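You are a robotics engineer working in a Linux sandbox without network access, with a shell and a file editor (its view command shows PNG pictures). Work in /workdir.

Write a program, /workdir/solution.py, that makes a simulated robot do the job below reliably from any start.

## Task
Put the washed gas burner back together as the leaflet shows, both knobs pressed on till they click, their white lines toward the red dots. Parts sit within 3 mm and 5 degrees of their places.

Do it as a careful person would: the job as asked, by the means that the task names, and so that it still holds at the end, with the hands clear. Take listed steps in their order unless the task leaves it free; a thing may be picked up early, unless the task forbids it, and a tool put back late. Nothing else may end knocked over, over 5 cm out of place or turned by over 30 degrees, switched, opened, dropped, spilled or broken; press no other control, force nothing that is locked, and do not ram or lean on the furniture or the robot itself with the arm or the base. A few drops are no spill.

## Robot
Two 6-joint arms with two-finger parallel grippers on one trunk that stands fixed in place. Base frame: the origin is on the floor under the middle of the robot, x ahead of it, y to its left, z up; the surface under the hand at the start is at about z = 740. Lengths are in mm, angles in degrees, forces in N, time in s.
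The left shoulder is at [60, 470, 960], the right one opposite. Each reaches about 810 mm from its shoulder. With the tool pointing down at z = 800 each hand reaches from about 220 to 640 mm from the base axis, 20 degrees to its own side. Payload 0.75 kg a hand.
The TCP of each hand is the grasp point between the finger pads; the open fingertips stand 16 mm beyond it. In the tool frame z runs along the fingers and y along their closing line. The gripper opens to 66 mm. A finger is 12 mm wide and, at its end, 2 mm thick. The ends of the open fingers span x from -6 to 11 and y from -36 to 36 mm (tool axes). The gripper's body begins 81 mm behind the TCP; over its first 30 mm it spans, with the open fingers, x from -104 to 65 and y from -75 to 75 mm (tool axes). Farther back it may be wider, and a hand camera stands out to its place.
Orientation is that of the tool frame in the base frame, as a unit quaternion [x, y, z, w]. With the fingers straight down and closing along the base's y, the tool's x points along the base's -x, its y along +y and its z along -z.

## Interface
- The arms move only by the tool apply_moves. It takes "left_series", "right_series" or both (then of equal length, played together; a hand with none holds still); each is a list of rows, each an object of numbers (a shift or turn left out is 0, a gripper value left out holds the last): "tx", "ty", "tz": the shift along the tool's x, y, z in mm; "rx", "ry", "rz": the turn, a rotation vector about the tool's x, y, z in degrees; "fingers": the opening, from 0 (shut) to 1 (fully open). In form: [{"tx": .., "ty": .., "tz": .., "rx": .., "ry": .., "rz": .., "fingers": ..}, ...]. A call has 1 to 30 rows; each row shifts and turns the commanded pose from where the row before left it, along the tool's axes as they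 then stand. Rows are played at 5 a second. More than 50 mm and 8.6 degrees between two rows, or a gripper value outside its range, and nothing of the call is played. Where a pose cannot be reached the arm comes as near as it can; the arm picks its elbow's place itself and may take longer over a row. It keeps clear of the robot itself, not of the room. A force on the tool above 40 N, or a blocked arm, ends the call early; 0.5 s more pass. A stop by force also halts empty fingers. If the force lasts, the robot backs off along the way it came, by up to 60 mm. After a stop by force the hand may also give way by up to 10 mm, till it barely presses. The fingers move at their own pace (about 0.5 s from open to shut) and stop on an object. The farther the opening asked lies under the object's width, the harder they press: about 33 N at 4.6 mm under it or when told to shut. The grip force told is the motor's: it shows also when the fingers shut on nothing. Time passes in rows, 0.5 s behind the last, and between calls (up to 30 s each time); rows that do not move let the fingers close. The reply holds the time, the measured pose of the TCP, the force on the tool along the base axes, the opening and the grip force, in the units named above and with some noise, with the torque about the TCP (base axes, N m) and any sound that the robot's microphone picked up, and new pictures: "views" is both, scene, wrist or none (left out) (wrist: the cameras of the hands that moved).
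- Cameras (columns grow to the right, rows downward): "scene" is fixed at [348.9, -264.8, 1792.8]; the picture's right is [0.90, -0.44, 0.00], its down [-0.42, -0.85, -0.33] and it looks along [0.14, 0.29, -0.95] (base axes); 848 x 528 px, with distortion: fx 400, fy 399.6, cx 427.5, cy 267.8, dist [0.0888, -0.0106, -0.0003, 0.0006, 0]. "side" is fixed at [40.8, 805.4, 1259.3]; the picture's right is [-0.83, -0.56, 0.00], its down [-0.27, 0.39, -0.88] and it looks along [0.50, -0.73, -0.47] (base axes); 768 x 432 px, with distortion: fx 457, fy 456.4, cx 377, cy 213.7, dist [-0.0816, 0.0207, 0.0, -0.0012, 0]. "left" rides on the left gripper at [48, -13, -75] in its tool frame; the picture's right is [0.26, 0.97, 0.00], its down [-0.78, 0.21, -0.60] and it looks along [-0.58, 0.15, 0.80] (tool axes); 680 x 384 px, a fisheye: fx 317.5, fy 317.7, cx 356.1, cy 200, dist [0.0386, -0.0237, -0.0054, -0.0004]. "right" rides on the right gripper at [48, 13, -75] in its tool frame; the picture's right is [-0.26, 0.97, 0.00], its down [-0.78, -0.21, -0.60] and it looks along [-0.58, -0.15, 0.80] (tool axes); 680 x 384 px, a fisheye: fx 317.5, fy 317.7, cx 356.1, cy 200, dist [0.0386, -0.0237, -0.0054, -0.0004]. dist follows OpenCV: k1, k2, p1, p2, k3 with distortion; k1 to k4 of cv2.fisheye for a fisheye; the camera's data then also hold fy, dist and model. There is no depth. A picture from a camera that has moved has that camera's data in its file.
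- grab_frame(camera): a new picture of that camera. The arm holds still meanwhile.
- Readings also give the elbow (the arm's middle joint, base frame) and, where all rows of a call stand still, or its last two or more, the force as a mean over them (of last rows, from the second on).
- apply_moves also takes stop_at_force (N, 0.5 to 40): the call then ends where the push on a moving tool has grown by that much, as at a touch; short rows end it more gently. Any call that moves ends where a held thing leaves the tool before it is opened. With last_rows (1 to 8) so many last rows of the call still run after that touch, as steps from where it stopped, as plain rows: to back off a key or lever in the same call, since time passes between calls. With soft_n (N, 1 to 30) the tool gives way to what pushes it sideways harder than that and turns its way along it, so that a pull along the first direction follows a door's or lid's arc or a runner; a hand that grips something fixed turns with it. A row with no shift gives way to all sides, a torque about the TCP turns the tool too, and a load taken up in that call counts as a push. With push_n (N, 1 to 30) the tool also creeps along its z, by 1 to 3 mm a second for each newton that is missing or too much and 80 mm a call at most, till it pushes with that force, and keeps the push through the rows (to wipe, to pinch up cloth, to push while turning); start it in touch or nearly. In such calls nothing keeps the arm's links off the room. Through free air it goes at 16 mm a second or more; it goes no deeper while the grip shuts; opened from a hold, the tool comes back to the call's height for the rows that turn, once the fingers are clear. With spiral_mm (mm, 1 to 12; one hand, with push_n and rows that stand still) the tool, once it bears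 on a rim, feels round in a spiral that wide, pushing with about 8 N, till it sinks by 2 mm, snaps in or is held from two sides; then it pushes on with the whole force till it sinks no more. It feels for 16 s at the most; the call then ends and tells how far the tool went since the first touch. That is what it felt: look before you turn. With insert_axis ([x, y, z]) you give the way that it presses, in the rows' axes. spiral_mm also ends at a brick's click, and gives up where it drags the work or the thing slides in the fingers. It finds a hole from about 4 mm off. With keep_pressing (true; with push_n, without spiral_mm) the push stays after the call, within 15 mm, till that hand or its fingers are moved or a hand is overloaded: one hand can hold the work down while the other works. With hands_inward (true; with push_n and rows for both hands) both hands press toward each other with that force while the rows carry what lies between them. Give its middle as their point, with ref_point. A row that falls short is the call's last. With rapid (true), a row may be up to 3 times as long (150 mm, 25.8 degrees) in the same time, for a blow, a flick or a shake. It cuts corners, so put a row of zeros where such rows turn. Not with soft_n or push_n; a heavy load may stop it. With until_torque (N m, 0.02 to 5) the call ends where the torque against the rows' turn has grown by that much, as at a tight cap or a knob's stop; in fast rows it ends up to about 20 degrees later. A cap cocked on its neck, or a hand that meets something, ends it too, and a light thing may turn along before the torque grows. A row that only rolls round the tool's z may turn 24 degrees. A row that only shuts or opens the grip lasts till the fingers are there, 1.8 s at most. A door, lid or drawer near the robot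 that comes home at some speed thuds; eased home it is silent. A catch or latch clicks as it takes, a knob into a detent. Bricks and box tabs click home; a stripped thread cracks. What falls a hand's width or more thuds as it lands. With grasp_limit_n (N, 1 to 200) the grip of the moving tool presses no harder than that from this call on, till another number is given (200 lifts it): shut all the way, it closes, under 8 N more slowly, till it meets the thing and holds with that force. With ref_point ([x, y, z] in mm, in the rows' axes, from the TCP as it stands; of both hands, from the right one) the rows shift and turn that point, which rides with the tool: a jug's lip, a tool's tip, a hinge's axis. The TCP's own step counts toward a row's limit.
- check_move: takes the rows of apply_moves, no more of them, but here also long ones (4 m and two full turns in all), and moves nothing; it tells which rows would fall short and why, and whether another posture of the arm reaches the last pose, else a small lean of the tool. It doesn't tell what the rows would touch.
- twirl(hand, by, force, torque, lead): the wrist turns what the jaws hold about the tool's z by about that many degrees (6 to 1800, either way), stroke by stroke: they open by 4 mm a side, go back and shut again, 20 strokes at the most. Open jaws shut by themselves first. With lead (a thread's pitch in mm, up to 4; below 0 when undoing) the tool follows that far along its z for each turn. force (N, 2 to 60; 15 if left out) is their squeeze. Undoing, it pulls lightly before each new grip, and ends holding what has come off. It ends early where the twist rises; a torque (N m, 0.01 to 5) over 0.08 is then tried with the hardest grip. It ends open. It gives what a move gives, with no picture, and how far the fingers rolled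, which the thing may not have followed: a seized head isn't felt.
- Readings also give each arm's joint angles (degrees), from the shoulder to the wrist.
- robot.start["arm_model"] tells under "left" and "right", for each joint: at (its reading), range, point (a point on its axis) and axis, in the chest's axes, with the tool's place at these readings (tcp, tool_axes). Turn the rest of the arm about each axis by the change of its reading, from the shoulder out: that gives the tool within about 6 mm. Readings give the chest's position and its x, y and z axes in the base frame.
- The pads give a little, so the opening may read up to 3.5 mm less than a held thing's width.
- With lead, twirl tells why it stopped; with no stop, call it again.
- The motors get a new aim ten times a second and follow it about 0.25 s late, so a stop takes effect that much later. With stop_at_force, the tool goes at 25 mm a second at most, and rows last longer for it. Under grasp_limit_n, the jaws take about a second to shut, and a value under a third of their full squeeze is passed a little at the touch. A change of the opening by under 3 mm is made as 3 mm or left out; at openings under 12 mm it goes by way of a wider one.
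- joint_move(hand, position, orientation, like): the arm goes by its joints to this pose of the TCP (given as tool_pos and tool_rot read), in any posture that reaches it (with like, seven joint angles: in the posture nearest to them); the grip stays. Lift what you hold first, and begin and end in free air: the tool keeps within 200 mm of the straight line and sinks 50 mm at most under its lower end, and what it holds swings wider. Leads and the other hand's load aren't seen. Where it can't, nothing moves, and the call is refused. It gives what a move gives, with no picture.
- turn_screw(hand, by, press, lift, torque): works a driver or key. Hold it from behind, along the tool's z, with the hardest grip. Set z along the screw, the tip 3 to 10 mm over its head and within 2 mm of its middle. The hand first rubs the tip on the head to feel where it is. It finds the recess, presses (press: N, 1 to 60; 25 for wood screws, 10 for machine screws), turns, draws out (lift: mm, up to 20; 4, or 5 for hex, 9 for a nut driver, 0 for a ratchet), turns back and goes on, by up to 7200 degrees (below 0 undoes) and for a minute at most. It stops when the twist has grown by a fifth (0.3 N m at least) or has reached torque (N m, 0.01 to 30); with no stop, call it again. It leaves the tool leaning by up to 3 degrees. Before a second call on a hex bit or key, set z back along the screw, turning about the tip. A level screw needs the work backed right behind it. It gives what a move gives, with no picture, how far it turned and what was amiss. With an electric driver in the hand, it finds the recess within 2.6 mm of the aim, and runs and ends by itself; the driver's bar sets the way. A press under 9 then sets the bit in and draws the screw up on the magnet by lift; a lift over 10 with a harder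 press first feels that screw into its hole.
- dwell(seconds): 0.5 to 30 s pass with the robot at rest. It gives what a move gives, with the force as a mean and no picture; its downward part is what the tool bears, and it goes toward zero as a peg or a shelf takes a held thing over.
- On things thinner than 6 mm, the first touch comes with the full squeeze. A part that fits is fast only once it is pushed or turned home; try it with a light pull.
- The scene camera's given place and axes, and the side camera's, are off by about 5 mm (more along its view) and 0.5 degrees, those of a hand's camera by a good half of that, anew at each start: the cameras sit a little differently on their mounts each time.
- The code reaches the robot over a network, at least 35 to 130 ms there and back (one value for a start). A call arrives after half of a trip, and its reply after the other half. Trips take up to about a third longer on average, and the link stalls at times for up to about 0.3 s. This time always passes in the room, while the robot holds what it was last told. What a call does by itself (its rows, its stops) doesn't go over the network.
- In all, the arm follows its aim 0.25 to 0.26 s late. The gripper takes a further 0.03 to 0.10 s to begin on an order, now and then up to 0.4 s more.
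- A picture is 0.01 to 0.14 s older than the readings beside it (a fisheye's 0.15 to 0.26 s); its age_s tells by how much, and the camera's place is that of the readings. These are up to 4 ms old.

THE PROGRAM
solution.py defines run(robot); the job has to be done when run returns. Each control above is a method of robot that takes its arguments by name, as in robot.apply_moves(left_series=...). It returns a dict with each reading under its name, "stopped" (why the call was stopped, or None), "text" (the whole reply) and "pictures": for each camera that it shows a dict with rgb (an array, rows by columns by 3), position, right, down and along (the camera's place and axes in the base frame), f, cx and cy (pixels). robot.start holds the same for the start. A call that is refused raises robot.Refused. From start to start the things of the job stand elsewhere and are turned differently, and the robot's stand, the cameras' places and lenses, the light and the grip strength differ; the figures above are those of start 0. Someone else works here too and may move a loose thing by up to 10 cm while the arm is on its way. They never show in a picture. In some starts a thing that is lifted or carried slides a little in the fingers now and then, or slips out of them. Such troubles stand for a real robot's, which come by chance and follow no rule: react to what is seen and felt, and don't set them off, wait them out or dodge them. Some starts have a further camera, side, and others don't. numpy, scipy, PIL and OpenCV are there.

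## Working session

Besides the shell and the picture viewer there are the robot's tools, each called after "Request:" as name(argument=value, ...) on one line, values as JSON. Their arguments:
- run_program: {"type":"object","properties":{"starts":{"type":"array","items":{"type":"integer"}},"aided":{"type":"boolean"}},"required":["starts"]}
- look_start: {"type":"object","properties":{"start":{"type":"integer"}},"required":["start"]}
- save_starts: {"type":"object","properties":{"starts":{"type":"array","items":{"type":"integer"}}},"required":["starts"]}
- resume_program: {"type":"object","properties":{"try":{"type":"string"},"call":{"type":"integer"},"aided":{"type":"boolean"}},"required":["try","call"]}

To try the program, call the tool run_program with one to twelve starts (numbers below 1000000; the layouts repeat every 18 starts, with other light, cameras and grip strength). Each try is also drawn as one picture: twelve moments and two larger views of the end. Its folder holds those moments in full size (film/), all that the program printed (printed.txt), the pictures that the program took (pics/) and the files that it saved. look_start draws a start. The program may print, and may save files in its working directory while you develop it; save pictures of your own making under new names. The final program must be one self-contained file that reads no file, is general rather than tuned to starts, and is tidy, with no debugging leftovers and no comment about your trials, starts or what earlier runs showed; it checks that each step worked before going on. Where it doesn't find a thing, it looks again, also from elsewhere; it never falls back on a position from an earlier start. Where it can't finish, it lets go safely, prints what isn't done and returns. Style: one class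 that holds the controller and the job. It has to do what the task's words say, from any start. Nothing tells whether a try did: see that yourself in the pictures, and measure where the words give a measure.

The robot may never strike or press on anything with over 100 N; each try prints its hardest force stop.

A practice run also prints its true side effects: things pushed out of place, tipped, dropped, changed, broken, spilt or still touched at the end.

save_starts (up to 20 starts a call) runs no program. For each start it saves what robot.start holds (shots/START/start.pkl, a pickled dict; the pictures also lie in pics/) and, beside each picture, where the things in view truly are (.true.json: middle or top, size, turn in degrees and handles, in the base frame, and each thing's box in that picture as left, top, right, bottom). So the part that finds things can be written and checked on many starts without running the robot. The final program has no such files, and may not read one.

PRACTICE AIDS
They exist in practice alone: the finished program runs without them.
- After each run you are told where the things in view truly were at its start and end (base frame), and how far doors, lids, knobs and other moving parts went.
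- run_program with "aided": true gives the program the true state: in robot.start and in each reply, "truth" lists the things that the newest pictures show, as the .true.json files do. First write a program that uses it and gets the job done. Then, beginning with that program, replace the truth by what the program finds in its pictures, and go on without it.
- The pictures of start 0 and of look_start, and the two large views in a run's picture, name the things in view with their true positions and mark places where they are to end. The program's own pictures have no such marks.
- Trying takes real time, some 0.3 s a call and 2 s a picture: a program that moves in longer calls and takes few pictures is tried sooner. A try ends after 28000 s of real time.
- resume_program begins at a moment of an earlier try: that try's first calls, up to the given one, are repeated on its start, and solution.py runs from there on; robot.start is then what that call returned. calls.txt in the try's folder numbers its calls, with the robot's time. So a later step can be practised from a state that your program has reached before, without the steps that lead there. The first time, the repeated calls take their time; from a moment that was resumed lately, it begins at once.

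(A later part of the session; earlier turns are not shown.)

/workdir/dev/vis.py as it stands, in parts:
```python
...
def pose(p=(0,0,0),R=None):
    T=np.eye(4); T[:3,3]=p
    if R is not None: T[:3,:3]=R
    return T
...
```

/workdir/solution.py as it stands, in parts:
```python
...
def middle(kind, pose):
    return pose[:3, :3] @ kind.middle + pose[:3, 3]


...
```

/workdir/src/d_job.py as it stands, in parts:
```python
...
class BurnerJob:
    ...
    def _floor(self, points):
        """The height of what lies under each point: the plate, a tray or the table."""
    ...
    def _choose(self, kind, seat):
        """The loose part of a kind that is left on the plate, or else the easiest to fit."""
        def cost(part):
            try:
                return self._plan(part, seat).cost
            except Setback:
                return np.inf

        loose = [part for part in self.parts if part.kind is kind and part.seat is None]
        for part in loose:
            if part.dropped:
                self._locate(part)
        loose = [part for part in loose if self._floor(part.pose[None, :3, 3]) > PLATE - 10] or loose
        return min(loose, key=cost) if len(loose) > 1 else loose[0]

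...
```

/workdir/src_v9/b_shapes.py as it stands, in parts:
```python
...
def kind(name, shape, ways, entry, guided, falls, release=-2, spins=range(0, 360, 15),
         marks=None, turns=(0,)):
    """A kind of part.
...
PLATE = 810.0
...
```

```bash
cd /workdir && sed -n 560,762p src/d_job.py; cat dev/harness.py; cat dev/tail.py
```

```text
    def _survey(self, picture):
        """Takes a first guess at each part's place from the scene camera."""
        for kind, count, tray in STOCK:
            centre = self.trays[tray][:2, 3] + (50, 0)
            for _ in range(count):
                part = Record(kind=kind, seat=None, known=True, dropped=False, touched=False,
                              inspected=False, clicked=False, line_seen=False,
                              spurned=np.zeros((2, kind.grasps.size // 16)))
                poses = self._sightings(part, picture, centre, (230, 200), 1)
                self._suppose(part, poses[0] if poses else self.trays[tray])
                part.home = part.pose
                self.parts.append(part)

    @staticmethod
    def _suppose(part, pose, propped=False):
        """Gives a part a rough pose. A prong in its holder hangs a little to its arm's side."""
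        sigmas = [5, 5, 0.7, 0.3, 0.3, 8]
        if propped:
            pose, sigmas = shift(0, 0, 5) @ pose, [5, 5, 6, 10, 10, 10]
        elif part.kind is PRONG and tilt(pose) < 1:
            pose, sigmas = pose @ shift(0, 0, 0.4) @ turn('y', -2.3), [5, 5, 0.7, 1, 1, 8]
        elif part.kind is CAP or tilt(pose) > 1:
            sigmas = [5, 5, 0.7, 2, 2, 8]
        part.pose, part.cov = pose, spread(sigmas, level_axes(part.kind, pose))

    def _seek(self, part, pictures, centre, extent):
        """Gives a part the pose about a place that the pictures bear out best, if there is one."""
        best, part.known = (0.68, part.pose, part.cov), False
        poses = [pose for picture in pictures
                 for pose in self._sightings(part, picture, centre, (extent, extent), 5)]
        for pose, propped in product(poses + [part.pose] * part.dropped, range(1 + part.dropped)):
            self._suppose(part, pose, propped)
            scores, spots = zip(*((self._measure(part, picture), middle(part.kind, part.pose))
                                  for picture in pictures))
            discord = max(np.linalg.norm(spots[-1] - spots[0]) - 2.5, 0)
            score = np.mean(scores) - 0.015 * discord - 0.08 * propped - 0.03 * (tilt(pose) > 1)
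            if score > best[0] and self._vacant(part, part.pose):
                best, part.known = (score, part.pose, part.cov), True
        _, part.pose, part.cov = best
        say('sought', part.kind.name, part.known, best[0], middle(part.kind, part.pose), part.pose[:3, 2])  #D

    def _take_stock(self, picture, centre, wanted):
        """Measures the tray and the loose parts about a place, and seeks those that have gone."""
        nearest = int(np.argmin([np.linalg.norm(tray[:2, 3] - centre) for tray in self.trays]))
        for sigma in (10, 45):
            cov = spread([sigma, sigma, 0.3, 0.1, 0.1, 1.5])
            result = hunt(picture, TRAY, self.trays[nearest], cov, self._screens(TRAY))
            say('tray', result.quality, result.count, (result.pose - self.trays[nearest])[:2, 3])  #D
            if result.quality > 0.6 + sigma / 200 and result.count > 70:
                self.trays[nearest] = result.pose
                break
        near = [part for part in self.parts if part.seat is None and part is not wanted
                and np.linalg.norm(part.pose[:2, 3] - centre) < 110]
        near = [wanted, *(part for part in near if self._in_view(part, picture))]
        for part in near:
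            part.known = (part.known or not part.dropped) and self._measure(part, picture) > 0
        for part in near:
            if not part.known:
                part.dropped |= wanted.dropped
                self._seek(part, [picture], centre, 130)
            part.inspected |= part.known
            if part.known and not part.touched and tilt(part.pose) < 8:
                standing = shift(part.pose[:3, 3]) @ turn('z', heading(part.pose))
                part.home = self._grounded(part.kind, standing)

    def _in_view(self, part, picture):
        """Whether the picture would show enough of a part at its pose to measure it."""
        points = outline(picture, part.kind.shape, part.pose, 3, self._screens(part)).points
        uv = project(picture, apply(between(picture.pose, part.pose), points))
        return pixel(picture.free, uv).sum() > 28

    def _places(self, part):
        """Where to look for a part: where it was, where the scene camera suggests, then all over."""
        yield part.pose
        centre = self.state[24:26]
        for _ in range(1 if part.dropped else 2):
            poses = self._sightings(part, self._overview(), centre, (330, WORK_WIDTH), 20)
            for _ in range(4):
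                if poses:
                    yield poses[0]
                    poses = [pose for pose in poses if np.hypot(*(pose - poses[0])[:2, 3]) > 60]
            part.dropped = True
        for y, x in product((150, 300, 450, 0, -150, -300, -450), (340, 500, 660)):
            yield self._grounded(part.kind, shift(x, centre[1] + y, 0))

    def _locate(self, part):
        """Finds a part with a hand's camera, and measures it and what stands around it.

        How a dropped part lies is settled by two close looks, from above and from aslant.
        """
        kind = part.kind
        for pose in self._places(part):
            for attempt in range(3):
                wide, centre = part.dropped and not attempt, middle(kind, pose)[:2]
                standing = kind is PRONG and tilt(pose) < 20 and not part.dropped
                picture = self._look_at(part, pose, SLANTS[0] if standing else np.abs(pose[2, :3]),
                                        wide)
                if picture is None:
                    break
                self._take_stock(picture, centre, part)
                if not part.known:
                    break
                pose, found = part.pose, middle(kind, part.pose)[:2]
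                if np.linalg.norm(found - centre) < 45 and not wide:
                    if part.dropped:
                        pictures = filter(None, [picture, self._look_at(part, pose, SLANTS[0])])
                        self._seek(part, list(pictures), found, 24)
                    if part.known:
                        part.dropped = False
                        return
        raise DeadEnd(f'the {kind.name} is nowhere to be seen')

    # ----------------------------------------------------------------------------------- planning

    def _handling(self, part, grasps, pose, lift, graze=0):
        """For each arm, the cost of each grasp of a part at a pose from which it is lifted.

        At a high cost the hand may graze its surroundings so deeply.
        """
        kind, points = part.kind, self._obstacles(part, pose)
        points = points[np.linalg.norm(points - pose[:3, 3], axis=1) < 280]
        tools = pose @ grasps
        backs = shift([[(0, 0, -hold.approach)] for hold in kind.holds])
        stages = np.array([tools, tools @ backs, shift(0, 0, lift) @ tools])
        costs = np.array([strain(self._joints(arm, stages)).max(0) for arm in self.arms])
        costs += (tilt(tools @ OVER) / 50) ** 2
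        for row, hold in enumerate(kind.holds):
            headroom = self._headroom(tools[row], hold.opening) + 3
            costs[:, row, headroom < 0.5] = np.inf
            which = costs[:, row].min(0) < np.inf
            if which.any():
                gaps = np.min([clearance(stage[row, which], points, hold.width, hold.opening)
                               for stage in stages] + [headroom[which]], 0)
                crowding = 4 * ramp(gaps, 16, 2.5) ** 2 + 10 * np.maximum(2.5 - gaps, 0)
                costs[:, row, which] += np.where(gaps > 0.5 - graze, crowding, np.inf)
        return costs

    def _station(self, part, pose, lift=HOVER):
        """What it costs each arm with each grasp to bring a part to a pose, and to take it again.

        A round part may arrive at any spin, so a held one gets the spin that suits its hand.
        """
        kind, grasps, arm = part.kind, part.kind.grasps.copy(), self._holder(part)
        if arm:
            row, column = divmod(part.grasp, len(kind.spins))
            grasps[row] = kind.spins @ np.linalg.inv(part.grip @ kind.spins[column])
        taking = putting = self._handling(part, grasps, pose, lift)
        if kind not in KEYED:
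            putting = np.broadcast_to(taking.min(2, keepdims=True), taking.shape)
            if arm:
                pose = pose @ kind.spins[taking[arm.index, row].argmin()] @ kind.spins[column].T
        return Record(pose=pose, taking=taking.reshape(2, -1), putting=putting.reshape(2, -1))

    def _rests(self, part):
        """The stations at which a part can be set down, on the emptiest spot of each tray."""
        kind, around = part.kind, cKDTree(self._obstacles(part)[:, :2])
        grid = np.array(list(product(range(-120, 121, 15), range(-90, 91, 15), [0])))
        stances = [] if kind is PRONG else list(turn('z', range(0, 360 if kind is KNOB else 1, 45)))
        if kind in (TUBE, PRONG):
            stances += [stance for fallen in kind.fallen for stance in fallen[::2]]
        poses = [part.home] if kind is PRONG else []
        for tray in self.trays:
            gaps = around.query(apply(tray, grid)[:, :2])[0] - (kind.high - kind.low).max() / 2
            best = np.argmax(np.minimum(gaps, 55) - np.linalg.norm(grid, axis=1) / 8)
            if gaps[best] > 5:
                spot = tray @ shift(grid[best])
                poses += [self._grounded(kind, spot @ stance) for stance in stances]
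        return [self._station(part, pose) for pose in poses]

    @staticmethod
    def _standoff(arm, tools, back=STANDOFF):
        return shift(0, SIDES[arm.name] * 60, 0) @ tools @ shift(0, 0, -back)

    def _pass_table(self, kind):
        """For each left and right grasp, the cost of holding a part with both, and its pose then."""
        if kind.name not in self.pass_tables:
            grasps = kind.grasps.reshape(-1, 4, 4)
            poses = np.tile(MEETING, (1500, 1, 1))
            poses[:, :3, :3] = Rotation.random(len(poses), random_state=0).as_matrix()
            poses = poses @ shift(-kind.middle)
            left, right = (np.array([self._meeting_strain(arm, poses @ grasp) for grasp in grasps])
                           for arm in self.arms)
            best = np.array([(row + right).argmin(1) for row in left])
            costs = np.take_along_axis(left, best, 1) + np.take_along_axis(right, best.T, 1).T
            gaps = np.zeros(costs.shape)
            for k, grasp in enumerate(grasps):
                hold = kind.holds[k // len(kind.spins)]
                hand = apply(grasp, hand_points(hold.width + 6))
                others = np.flatnonzero((costs[k] < np.inf) | (costs[:, k] < np.inf))
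                rows = others // len(kind.spins)
                for width, opening in {(other.width, other.opening) for other in kind.holds}:
                    some = others[[kind.holds[row].width == width for row in rows]]
                    if len(some):
                        gaps[k, some] = np.min([
                            clearance(grasps[some] @ shift(0, 0, -back), hand, width, opening)
                            for back in (0, 40)], 0)
            gaps = np.minimum(gaps, gaps.T)
            costs += np.where(gaps > 6, 4 * ramp(gaps, 25, 6) ** 2, np.inf)
            self.pass_tables[kind.name] = Record(costs=costs, poses=poses, best=best)
        return self.pass_tables[kind.name]

    def _meeting_strain(self, arm, tools):
LIMIT = 2800
TRUE = dict(knob='gas knob')
class Test(BurnerJob):
    P = {'drip bowl': 0.05, 'mixer tube': 0.3, 'burner head': 0.15, 'flame ring': 0.15, 'burner crown': 0.1, 'burner cap': 0.1, 'pan prong': 0.45, 'knob': 0.25}
    FLIP = True
    def _truth(self, part):
        T = [t for t in (PROXY.truth or []) if t['name'] == TRUE.get(part.kind.name, part.kind.name)]
        m = middle(part.kind, part.pose)
        if T:
            t = min(T, key=lambda t: np.linalg.norm(np.array(t['centre']) - m))
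            say('TRUTH', t['centre'], 'tilt', t['tilt'], 'yaw', t['yaw'], 'est', m, float(tilt(part.pose)), part.pose[:3, 2])
    def _locate(self, part):
        fell = part.dropped
        super()._locate(part)
        if fell or part.touched: self._truth(part)
    def _pick(self, part, move):
        super()._pick(part, move)
        if getattr(part, 'tested', False) or not move.arm.held: return
        part.tested = True
        if RNG.random() < self.P[part.kind.name]:
            arm = move.arm; tool = self._tool(arm)
            for _ in range(200):
                big = {TUBE.name: 35, CAP.name: 60, KNOB.name: 50, CROWN.name: 50}.get(part.kind.name, 12)
                goal = shift(*RNG.normal(0, 15, 2), RNG.uniform(10, 85)) @ tool @ twist([0, 0, 0, *RNG.uniform(-big, big, 2) * (0.7, 1), 0])
                if strain(self._joints(arm, goal)) < 4 and min(clearance(goal[None], self._obstacles(part), 0, 66)[0], self._headroom(goal[None], 66)[0]) > 15: break
            else: goal = shift(0, 0, 40) @ tool
            self._move(arm, goal)
            say('TESTDROP', part.kind.name, middle(part.kind, part.pose), float(tilt(part.pose)))
            arm.held, part.dropped, part.known = None, True, False
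            self._play(arm, [], part.hold.width + 16, rest=3)
            part.pose = self._grounded(part.kind, part.pose)
            raise Setback('test drop')
    def _assemble(self):
        ok = True
        for kind, seat in STEPS[self.done:]:
            try:
                if ok or kind in KEYED: self._fit_part(kind, seat)
            except Setback as e:
                say('FAILED', kind.name, e); print('FAILED', kind.name, e); ok = ok and kind in (TUBE, PRONG, KNOB)
                self._clear_away()
                bad = [p for p in self.parts if p.kind is kind and p.seat is None and p.touched]
                if bad: bad[0].seat = seat
            self.done += 1
            checkpoint(self, self.done - 1)
        if ok: super()._assemble()
RNG = None
def main(robot):
    global RNG
    RNG = np.random.default_rng(int(abs(robot.start['left_tool_pos'][0] * 977 + robot.start['right_tool_pos'][1] * 131)))
    Test(robot).run()
import pickle, time, traceback, os
np.set_printoptions(precision=2, suppress=True, linewidth=200)
NOTES = open('notes.txt', 'w', buffering=1) if os.path.basename(os.getcwd()) != 'workdir' else None
LIMIT = 2100
class Log:
    def __init__(s): s.f = open('log.pks', 'wb')
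    def append(s, x): pickle.dump(x, s.f); s.f.flush()
class Proxy:
    def __init__(s, robot):
        s._t = None; s._r = robot; s.start = robot.start; s.Refused = robot.Refused; s.log = Log(); s.n = 0; s.clock = 0
        s._keep('start', None, robot.start)
    def _keep(s, name, kw, r):
        r = dict(r)
        r['pictures'] = {c: {k: (cv2.imencode('.png', v)[1] if k == 'rgb' else v) for k, v in p.items()} for c, p in (r.get('pictures') or {}).items()}
        s.log.append((name, kw, r)); s.clock = r.get('clock', s.clock); s.truth = r.get("truth") if r["pictures"] else getattr(s, "_t", None); s._t = s.truth
    def __getattr__(s, name):
        def call(**kw):
            s.n += 1
            if s.clock > LIMIT: raise TimeoutError('dev limit')
            try:
                r = getattr(s._r, name)(**kw)
            except s.Refused as e:
                s.log.append((name, kw, {'refused': str(e)})); say('REFUSED', name, e); raise
            s._keep(name, kw, r)
            ex = [l for l in r['text'].split('\n') if l and not l.split(':')[0].startswith(('left_', 'right_', 'chest', 'clock', 'truth', 'taken', 'stops so far'))]
            if ex: say('   !!', ex)
            return r
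        return call
PROXY = None
def say(*a):
    NOTES.write('%4d %5.0f ' % (PROXY.n, PROXY.clock) + ' '.join(('%.2f' % x if isinstance(x, float) else str(x)) for x in a) + '\n')
def checkpoint(job, name):
    d = {k: v for k, v in vars(job).items() if k != 'robot'}; d['pass_tables'] = {}
    CHECK[name] = (PROXY.n, freeze(d)); say('checkpoint', name)
CHECK = {}
KINDS = dict(BOWL=BOWL, TUBE=TUBE, HEAD=HEAD, RING=RING, CROWN=CROWN, CAP=CAP, PRONG=PRONG, KNOB=KNOB)
def freeze(d):
    import io
    class P(pickle.Pickler):
        def persistent_id(s, o):
            for n, k in KINDS.items():
                if o is k: return n
    f = io.BytesIO(); P(f).dump(d); return f.getvalue()
def thaw(b):
    import io
    class U(pickle.Unpickler):
        def persistent_load(s, n): return KINDS[n]
    return U(io.BytesIO(b)).load()
plain_run = run
main = plain_run
def run(robot):
    global PROXY
    PROXY = Proxy(robot)
    try:
        main(PROXY)
    except Exception:
        say(traceback.format_exc()); print(traceback.format_exc()[-700:])
    finally:
        pickle.dump(CHECK, open('check.pkl', 'wb')); say('cpu', time.process_time())
```

```bash
cd /workdir && python - <<'E'
import re
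s=open('src/d_job.py').read()
s=s.replace("""        loose = [part for part in loose if self._floor(part.pose[None, :3, 3]) > PLATE - 10] or loose
""","""        loose = [part for part in loose if middle(kind, part.pose)[2] > PLATE] or loose
""")
s=s.replace("for fallen in kind.fallen for stance in fallen[::2]]","for fallen in kind.fallen[:2] for stance in fallen[::2]]")
open('src/d_job.py','w').write(s)
E
cat src/b_shapes.py; python dev/build.py dev dev/harness.py; grep -n "^def main\|^LIMIT" solution.py
```

```text
# ----------------------------------------------------------------------------------------- shapes


def solid(rings, look, closed=False):
    """A mesh of quads through a stack of rings of points; look names its colour, if it counts."""
    count, size, _ = rings.shape
    i, j = np.mgrid[:count if closed else count - 1, :size]
    up, on = (i + 1) % count * size, (j + 1) % size
    quads = np.stack([i * size + j, i * size + on, up + on, up + j], -1).reshape(-1, 4)
    points = rings.reshape(-1, 3)
    corners = points[quads]
    normals = unit(np.cross(corners[:, 2] - corners[:, 0], corners[:, 3] - corners[:, 1]))
    faces = {(a, b): face for face, quad in enumerate(quads.tolist())
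             for a, b in zip(quad, quad[1:] + quad[:1])}
    edges = [(a, b, face, faces[b, a]) for (a, b), face in faces.items()
             if a < b and (b, a) in faces]
    return Record(points=points, quads=quads, normals=normals, edges=np.array(edges), look=look)


def lathe(profile, look, at=(0, 0, 0), sides=32, hollow=False):
    """A round solid; its profile (radius, height) runs outward, up and inward again."""
    if not hollow:
        profile = [(1e-3, profile[0][1]), *profile, (1e-3, profile[-1][1])]
    radius, height = np.array(profile, float).T[..., None]
    angle = np.arange(sides) * 2 * np.pi / sides
    radius = radius * (1 + (np.pi / sides) ** 2 / 3)
    rings = np.stack([radius * np.cos(angle), radius * np.sin(angle), height + 0 * angle], -1)
    return solid(rings + at, look, hollow)


def slab(sections, half, look, pose=np.eye(4)):
    """A plate in the x-z plane; each section is a left and a right corner (x, z), bottom first."""
    rings = np.array([[(a, -half, b), (c, -half, d), (c, half, d), (a, half, b)]
                      for a, b, c, d in sections], float)
    ends = [ring.mean(0) + 1e-3 * (ring - ring.mean(0)) for ring in rings[[0, -1]]]
    return solid(apply(pose, np.array([ends[0], *rings, ends[1]])), look)


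def box(x0, x1, half, z0, z1, look, pose=np.eye(4)):
    return slab([(x0, z0, x1, z0), (x0, z1, x1, z1)], half, look, pose)


def basin(profile, half_x, half_y, look):
    """A solid with rounded corners; its profile (radius of the corners, height) runs upward."""
    angles = np.radians([90 * side + angle for side in range(4)
                         for angle in (*np.zeros(7), 22.5, 45, 67.5)])
    corners = np.array([(1, -1), (1, 1), (-1, 1), (-1, -1), (1, -1)]) * (half_x, half_y)
    shares = np.minimum(np.arange(10) / 6, 1)[:, None]
    spine = np.vstack([a + shares * (b - a) for a, b in zip(corners, corners[1:])])
    outward = np.stack([np.cos(angles), np.sin(angles)], -1)
    rings = [np.c_[spine + radius * outward, np.full(40, z)] for radius, z in profile]
    return solid(np.array([rings[0] * (1e-3, 1e-3, 1), *rings, rings[-1] * (1e-3, 1e-3, 1)]), look)


def dot(radius, at, look):
    return lathe([(radius, 0.1), (radius, 0.12)], look, at, 16)


def cloud(shape, spacing=6):
    """Points spread over the faces of a shape."""
    patches = []
    for mesh in shape:
        for a, b, c, d in mesh.points[mesh.quads]:
            u, v = (np.linspace(0, 1, int(max(map(np.linalg.norm, sides)) / spacing * 1.5) + 2)
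                    for sides in ((b - a, c - d), (d - a, c - b)))
            low, high = a + u[:, None] * (b - a), d + u[:, None] * (c - d)
            patches.append((low + v[:, None, None] * (high - low)).reshape(-1, 3))
    points = np.vstack(patches)
    points = points[np.argsort(-points[:, 2] - 0.1 * np.hypot(*points.T[:2]))]
    return points[np.unique(np.round(points / spacing), axis=0, return_index=True)[1]]


def hand_points(opening):
    """Points spread over the hand, in the tool's axes."""
    z, x0, x1, y0, y1 = FINGER.T + opening / 2 * np.array([0, 0, 0, 1, 1])[:, None]
    rings = np.array([(x0, y0, z), (x1, y0, z), (x1, y1, z), (x0, y1, z)]).transpose(2, 0, 1)
    finger = cloud([solid(rings, None)], 8)
    body = cloud([box(*row, None) for row in HAND_BODY], 22)
    return np.vstack([finger, finger * (1, -1, 1), body])


def holds(width, room, contact, leans, yaws=(0,), back=0.0, toll=0.0, risk=0.0):
    """Ways to hold a part, one for each lean and yaw about a contact frame in the part's axes.

    The room is left beside the part as the fingers come, and a shallow hold stays back from the
    contact. The risk counts against taking the part so, and the toll against fitting it so.
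    """
    return [Record(width=width, opening=width + 2 * room, toll=toll, risk=risk,
                   tool=contact @ pointing(yaw, lean) @ shift(0, 0, -back) @ np.linalg.inv(PAD))
            for yaw in yaws for lean in leans]


def kind(name, shape, ways, entry, guided, falls, release=-2, spins=range(0, 360, 15),
         marks=None, turns=(0,)):
    """A kind of part.

    Its grasps are tool poses in its axes: a row for each way to hold it, a column for each spin
    about its axis. At the entry's height above its seat it can first touch, below the guided
    height it is surely in, and the hand takes it down to the release height at most. The falls
    are the turns by which it can lie tipped over. Upright it is known by its marks, and it may
    stand at each of the turns.
    """
    points, spins = cloud(shape, 4), turn('z', np.array(spins))
    low, high = points.min(0), points.max(0)
    for way in ways:
        x, y, z = (apply(np.linalg.inv(way.tool), points) - PAD[:3, 3]).T
        way.approach = max(32, 20 - z[(np.abs(x) < 20) & (np.abs(y) < way.opening / 2 + 9)].min())
    fallen = []
    for fall in falls:
        tipped = turn(*fall) @ shift(-(low + high) / 2)
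        angles = np.arange(0, 1 if fall == UPSIDE_DOWN else 360, 15)
        fallen.append(shift(0, 0, -apply(tipped, points)[:, 2].min()) @ turn('z', angles) @ tipped)
    return Record(name=name, shape=shape, points=cloud(shape), skin=cKDTree(points), low=low,
                  high=high, middle=(low + high) / 2, holds=ways, spins=spins,
                  grasps=np.array([spins @ way.tool for way in ways]), entry=entry, guided=guided,
                  release=release, marks=marks or shape, upright=turn('z', np.array(turns)),
                  fallen=fallen)


TABLE = 740.0          # heights in the robot's frame
TRAY_FLOOR = 744.0
PLATE = 810.0

# The base's axes start in the middle of the burner, on the plate; x leads away from the knobs.
SOCKETS = [turn('z', angle) @ shift(98, 0, 0) for angle in (315, 225, 45, 135)]
NOZZLES = [shift(0, y, 20.2) for y in (-15, 15)]
SPINDLES = [shift(-138, y, 0) for y in (-55, 55)]
BASE_BODY = [box(-170, 110, 115, -62, 0, None)]
BASE = [lathe([(35, 0), (35, 13.7), (32, 14), (32, 20.2)], None),
        *(box(-13.25, 13.25, 7.8, 0, 17.35, 'dark', at) for at in SOCKETS),
        *(lathe([(3.7, 0), (3.7, 10.7), (3.1, 11.3)], 'brass', at[:3, 3], 16) for at in NOZZLES),
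        *(lathe([(2.85, 0), (2.85, 13.1), (2.25, 13.7)], 'brass', at[:3, 3], 16)
          for at in SPINDLES),
        *(dot(3.7, at[:3, 3] + (28, 0, 0), 'red') for at in SPINDLES),
        *(dot(1.7, (at @ turn('z', angle) @ shift(28.1, 0, 0))[:3, 3], 'dark')
          for at in SPINDLES for angle in (90, 135))]
GAS_INLET = [box(110, 135, 9, -50, -30, None, shift(0, -70, 0))]
HOLDER = [box(-14, 14, 8.5, 0, 18.5, None)]
TRAY = [basin([(12, 0), (18, 9), (18, 11), (17, 12)], 147, 117, 'cream')]
TRAY_RIM = [*(box(x - 3, x + 3, 135, 11, 13, None) for x in (-162, 162)),
            *(box(-165, 165, 3, 11, 13, None, shift(0, y, 0)) for y in (-132, 132))]
LEAFLET = [box(0, 2, 212, 0, 300, 'white', turn('y', 29.5))]
ROBOT_STAND = [box(175, 190, 590, 780, 848, None)]

LEANS = (-50, -35, -20, -10, 0, 10, 20, 28, 35, 42, 48, 54)
FEW_LEANS = (-35, -20, 0, 15, 30, 45)
FLAT_LEANS = (-110, -90, -75, -62, 62, 75, 90, 110)
EDGE_LEANS = (-56, -50, -44, -38, 44, 50, 56)
UPWARD_LEANS = (-150, -120, 120, 150, 180)
UPSIDE_DOWN = 'x', 180
OVER = turn(*UPSIDE_DOWN)
NEVER = np.inf         # the toll of a hold that only serves to turn a part over or to pass it on

BOWL = kind('drip bowl',
            [lathe([(35.5, 0), (62.7, 0), (75, 15.6), (75, 17), (73, 17), (61.7, 2.4),
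                    (35.5, 2.4)], 'dark', sides=48, hollow=True)],
            holds(2, 4.5, shift(0, 70.2, 11.5) @ turn('x', -28), (-15, 0, 15), (0, 180)),
            entry=20.2, guided=7, falls=[])
TUBE = kind('mixer tube',
            [lathe([(7.2, 0), (7.9, 0.7), (7.9, 21.3), (7.2, 22), (5.5, 22), (4.2, 20.5)], 'brass',
                   sides=24), dot(4.2, (0, 0, 20.5), 'dark')],
            [*holds(15.8, 6, shift(0, 0, 15.5), LEANS),
             *holds(15.8, 4, shift(0, 0, 15.5), LEANS, back=3.5, toll=3),
             *holds(15.8, 4, shift(0, 0, 11), (-90, 70, 110), back=3, toll=NEVER),
             *holds(22, 4, shift(0, 0, 11) @ turn('x', 90), (-20, 0, 20), back=3, toll=NEVER,
                    risk=4)],
            entry=11.3, guided=6, falls=[('x', 90)])
OTHER_END = shift(0, 0, 22) @ OVER   # both ends of a tube are alike
HEAD_DOTS = [dot(3.7, turn('z', angle)[:3, 0] * 41.3 + (0, 0, 35.3), 'dark')
             for angle in range(0, 360, 60)]
HEAD = kind('burner head',
            [lathe([(32.8, 0), (32.8, 34.7), (50, 34.7), (50, 35.3), (33, 35.3), (33, 40), (32, 41),
                    (30, 41), (29, 40), (29, 35.3), (12.1, 35.3), (12.1, 52.1), (11.2, 53)],
                   'steel', sides=40), *HEAD_DOTS],
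            holds(24.2, 6, shift(0, 0, 49), LEANS), entry=30, guided=4.5, falls=[('x', 63.6)],
            marks=HEAD_DOTS, turns=range(0, 60, 6))
RING = kind('flame ring',
            [lathe([(33.3, 0), (51, 0), (51, 7.7), (46.9, 12.5), (33.3, 12.5)], 'brass', sides=48,
                   hollow=True)],
            [*holds(17.7, 5, shift(0, 42.15, 13.2), LEANS, (0, 180)),
             *holds(17.7, 5, shift(0, 42.15, 1) @ OVER, FEW_LEANS, toll=NEVER)],
            entry=6, guided=4.4, falls=[UPSIDE_DOWN], release=1.5)
CROWN = kind('burner crown', [lathe([(19, 0), (19, 25.2), (18.2, 26)], 'brass')],
             [*holds(38, 5, shift(0, 0, 20), LEANS),
              *holds(38, 5, shift(0, 0, 9), (*FLAT_LEANS, *UPWARD_LEANS), toll=NEVER)],
             entry=17.7, guided=9, falls=[('x', 90)])
CAP = kind('burner cap',
           [lathe([(11.2, 0), (11.2, 7.9), (20.5, 7.9), (22, 9.4), (22, 14.3), (20.3, 16)],
                  'dark')],
           [*holds(44, 6, shift(0, 0, 13), LEANS),
            *holds(22.4, 6, shift(0, 0, -2) @ OVER, FEW_LEANS, toll=NEVER)],
           entry=8, guided=3.8, falls=[('x', 40), UPSIDE_DOWN])
PRONG_TOP = [(-10, 73.4, 10, 73.4), (-10, 73.41, 10, 87.8), (-10, 73.42, 4.6, 93),
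             (-10.01, 73.43, -10, 92.2), (-56, 80.7, -56, 89.6)]
PRONG = kind('pan prong', [slab([(-10, 0, 10, 0), *PRONG_TOP], 4.35, 'dark')],
             [*holds(8.7, 8, shift(0, 0, 42), LEANS + FLAT_LEANS, (180,)),
              *holds(8.7, 8, shift(0, 0, 42), LEANS + FLAT_LEANS, toll=3),
              *holds(8.7, 8, shift(0, 0, 62), LEANS + FLAT_LEANS, (180,), toll=3),
              *holds(8.7, 8, shift(-1, 0, 81), LEANS + FLAT_LEANS, (0, 180), toll=7, risk=3),
              *holds(8.7, 8, shift(-38, 0, 85), LEANS + FLAT_LEANS, (0, 180), toll=NEVER, risk=3),
              *holds(8.7, 8, shift(0, 0, 10), UPWARD_LEANS, (0, 180), toll=NEVER),
              *holds(20, 7, shift(0, 0, 40), EDGE_LEANS + FLAT_LEANS, (90, 270), toll=1),
              *holds(20, 7, shift(0, 0, 33), (38, *EDGE_LEANS, *FLAT_LEANS), (90, 270), toll=2),
              *holds(20, 7, shift(0, 0, 58), FLAT_LEANS, (90, 270), toll=4),
              *(way for side, z in product((90, -90), (8, 20, 33, 46, 59))
                for way in holds(20, 4.5, shift(0, 0, z) @ turn('x', side) @ shift(0, 0, 5.3),
                                 FEW_LEANS, (90, 270), toll=9, risk=10 - z / 20))],
             entry=17.4, guided=9, spins=[0], turns=range(-102, -77, 6),
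             falls=[('x', 90), ('x', -90), ('y', -60.3), ('y', 90), ('y', 183.2)],
             marks=[slab([(-10, 19, 10, 19), *PRONG_TOP], 4.35, 'dark')])
KNOB_LINE = [box(0.2, 13.6, 1.6, 24, 24.15, 'white')]
KNOB = kind('knob', [lathe([(19, 0), (19, 3.9), (15.5, 4.9), (15, 21.1), (13.6, 24)], 'dark')],
            [*(way for lean in LEANS
               for way in holds(30.5, 6, shift(0, 0, 17), [lean], toll=(lean / 24) ** 6)),
             *holds(38, 5, shift(0, 0, 2), (*FLAT_LEANS, *UPWARD_LEANS), toll=NEVER)],
            entry=13.7, guided=9, falls=[('x', 103), UPSIDE_DOWN], release=-12)
KEYED = (PRONG, KNOB)   # these have to sit at one heading
dev 1922 lines
1815:LIMIT = 2100
1872:LIMIT = 2800
1918:def main(robot):
```

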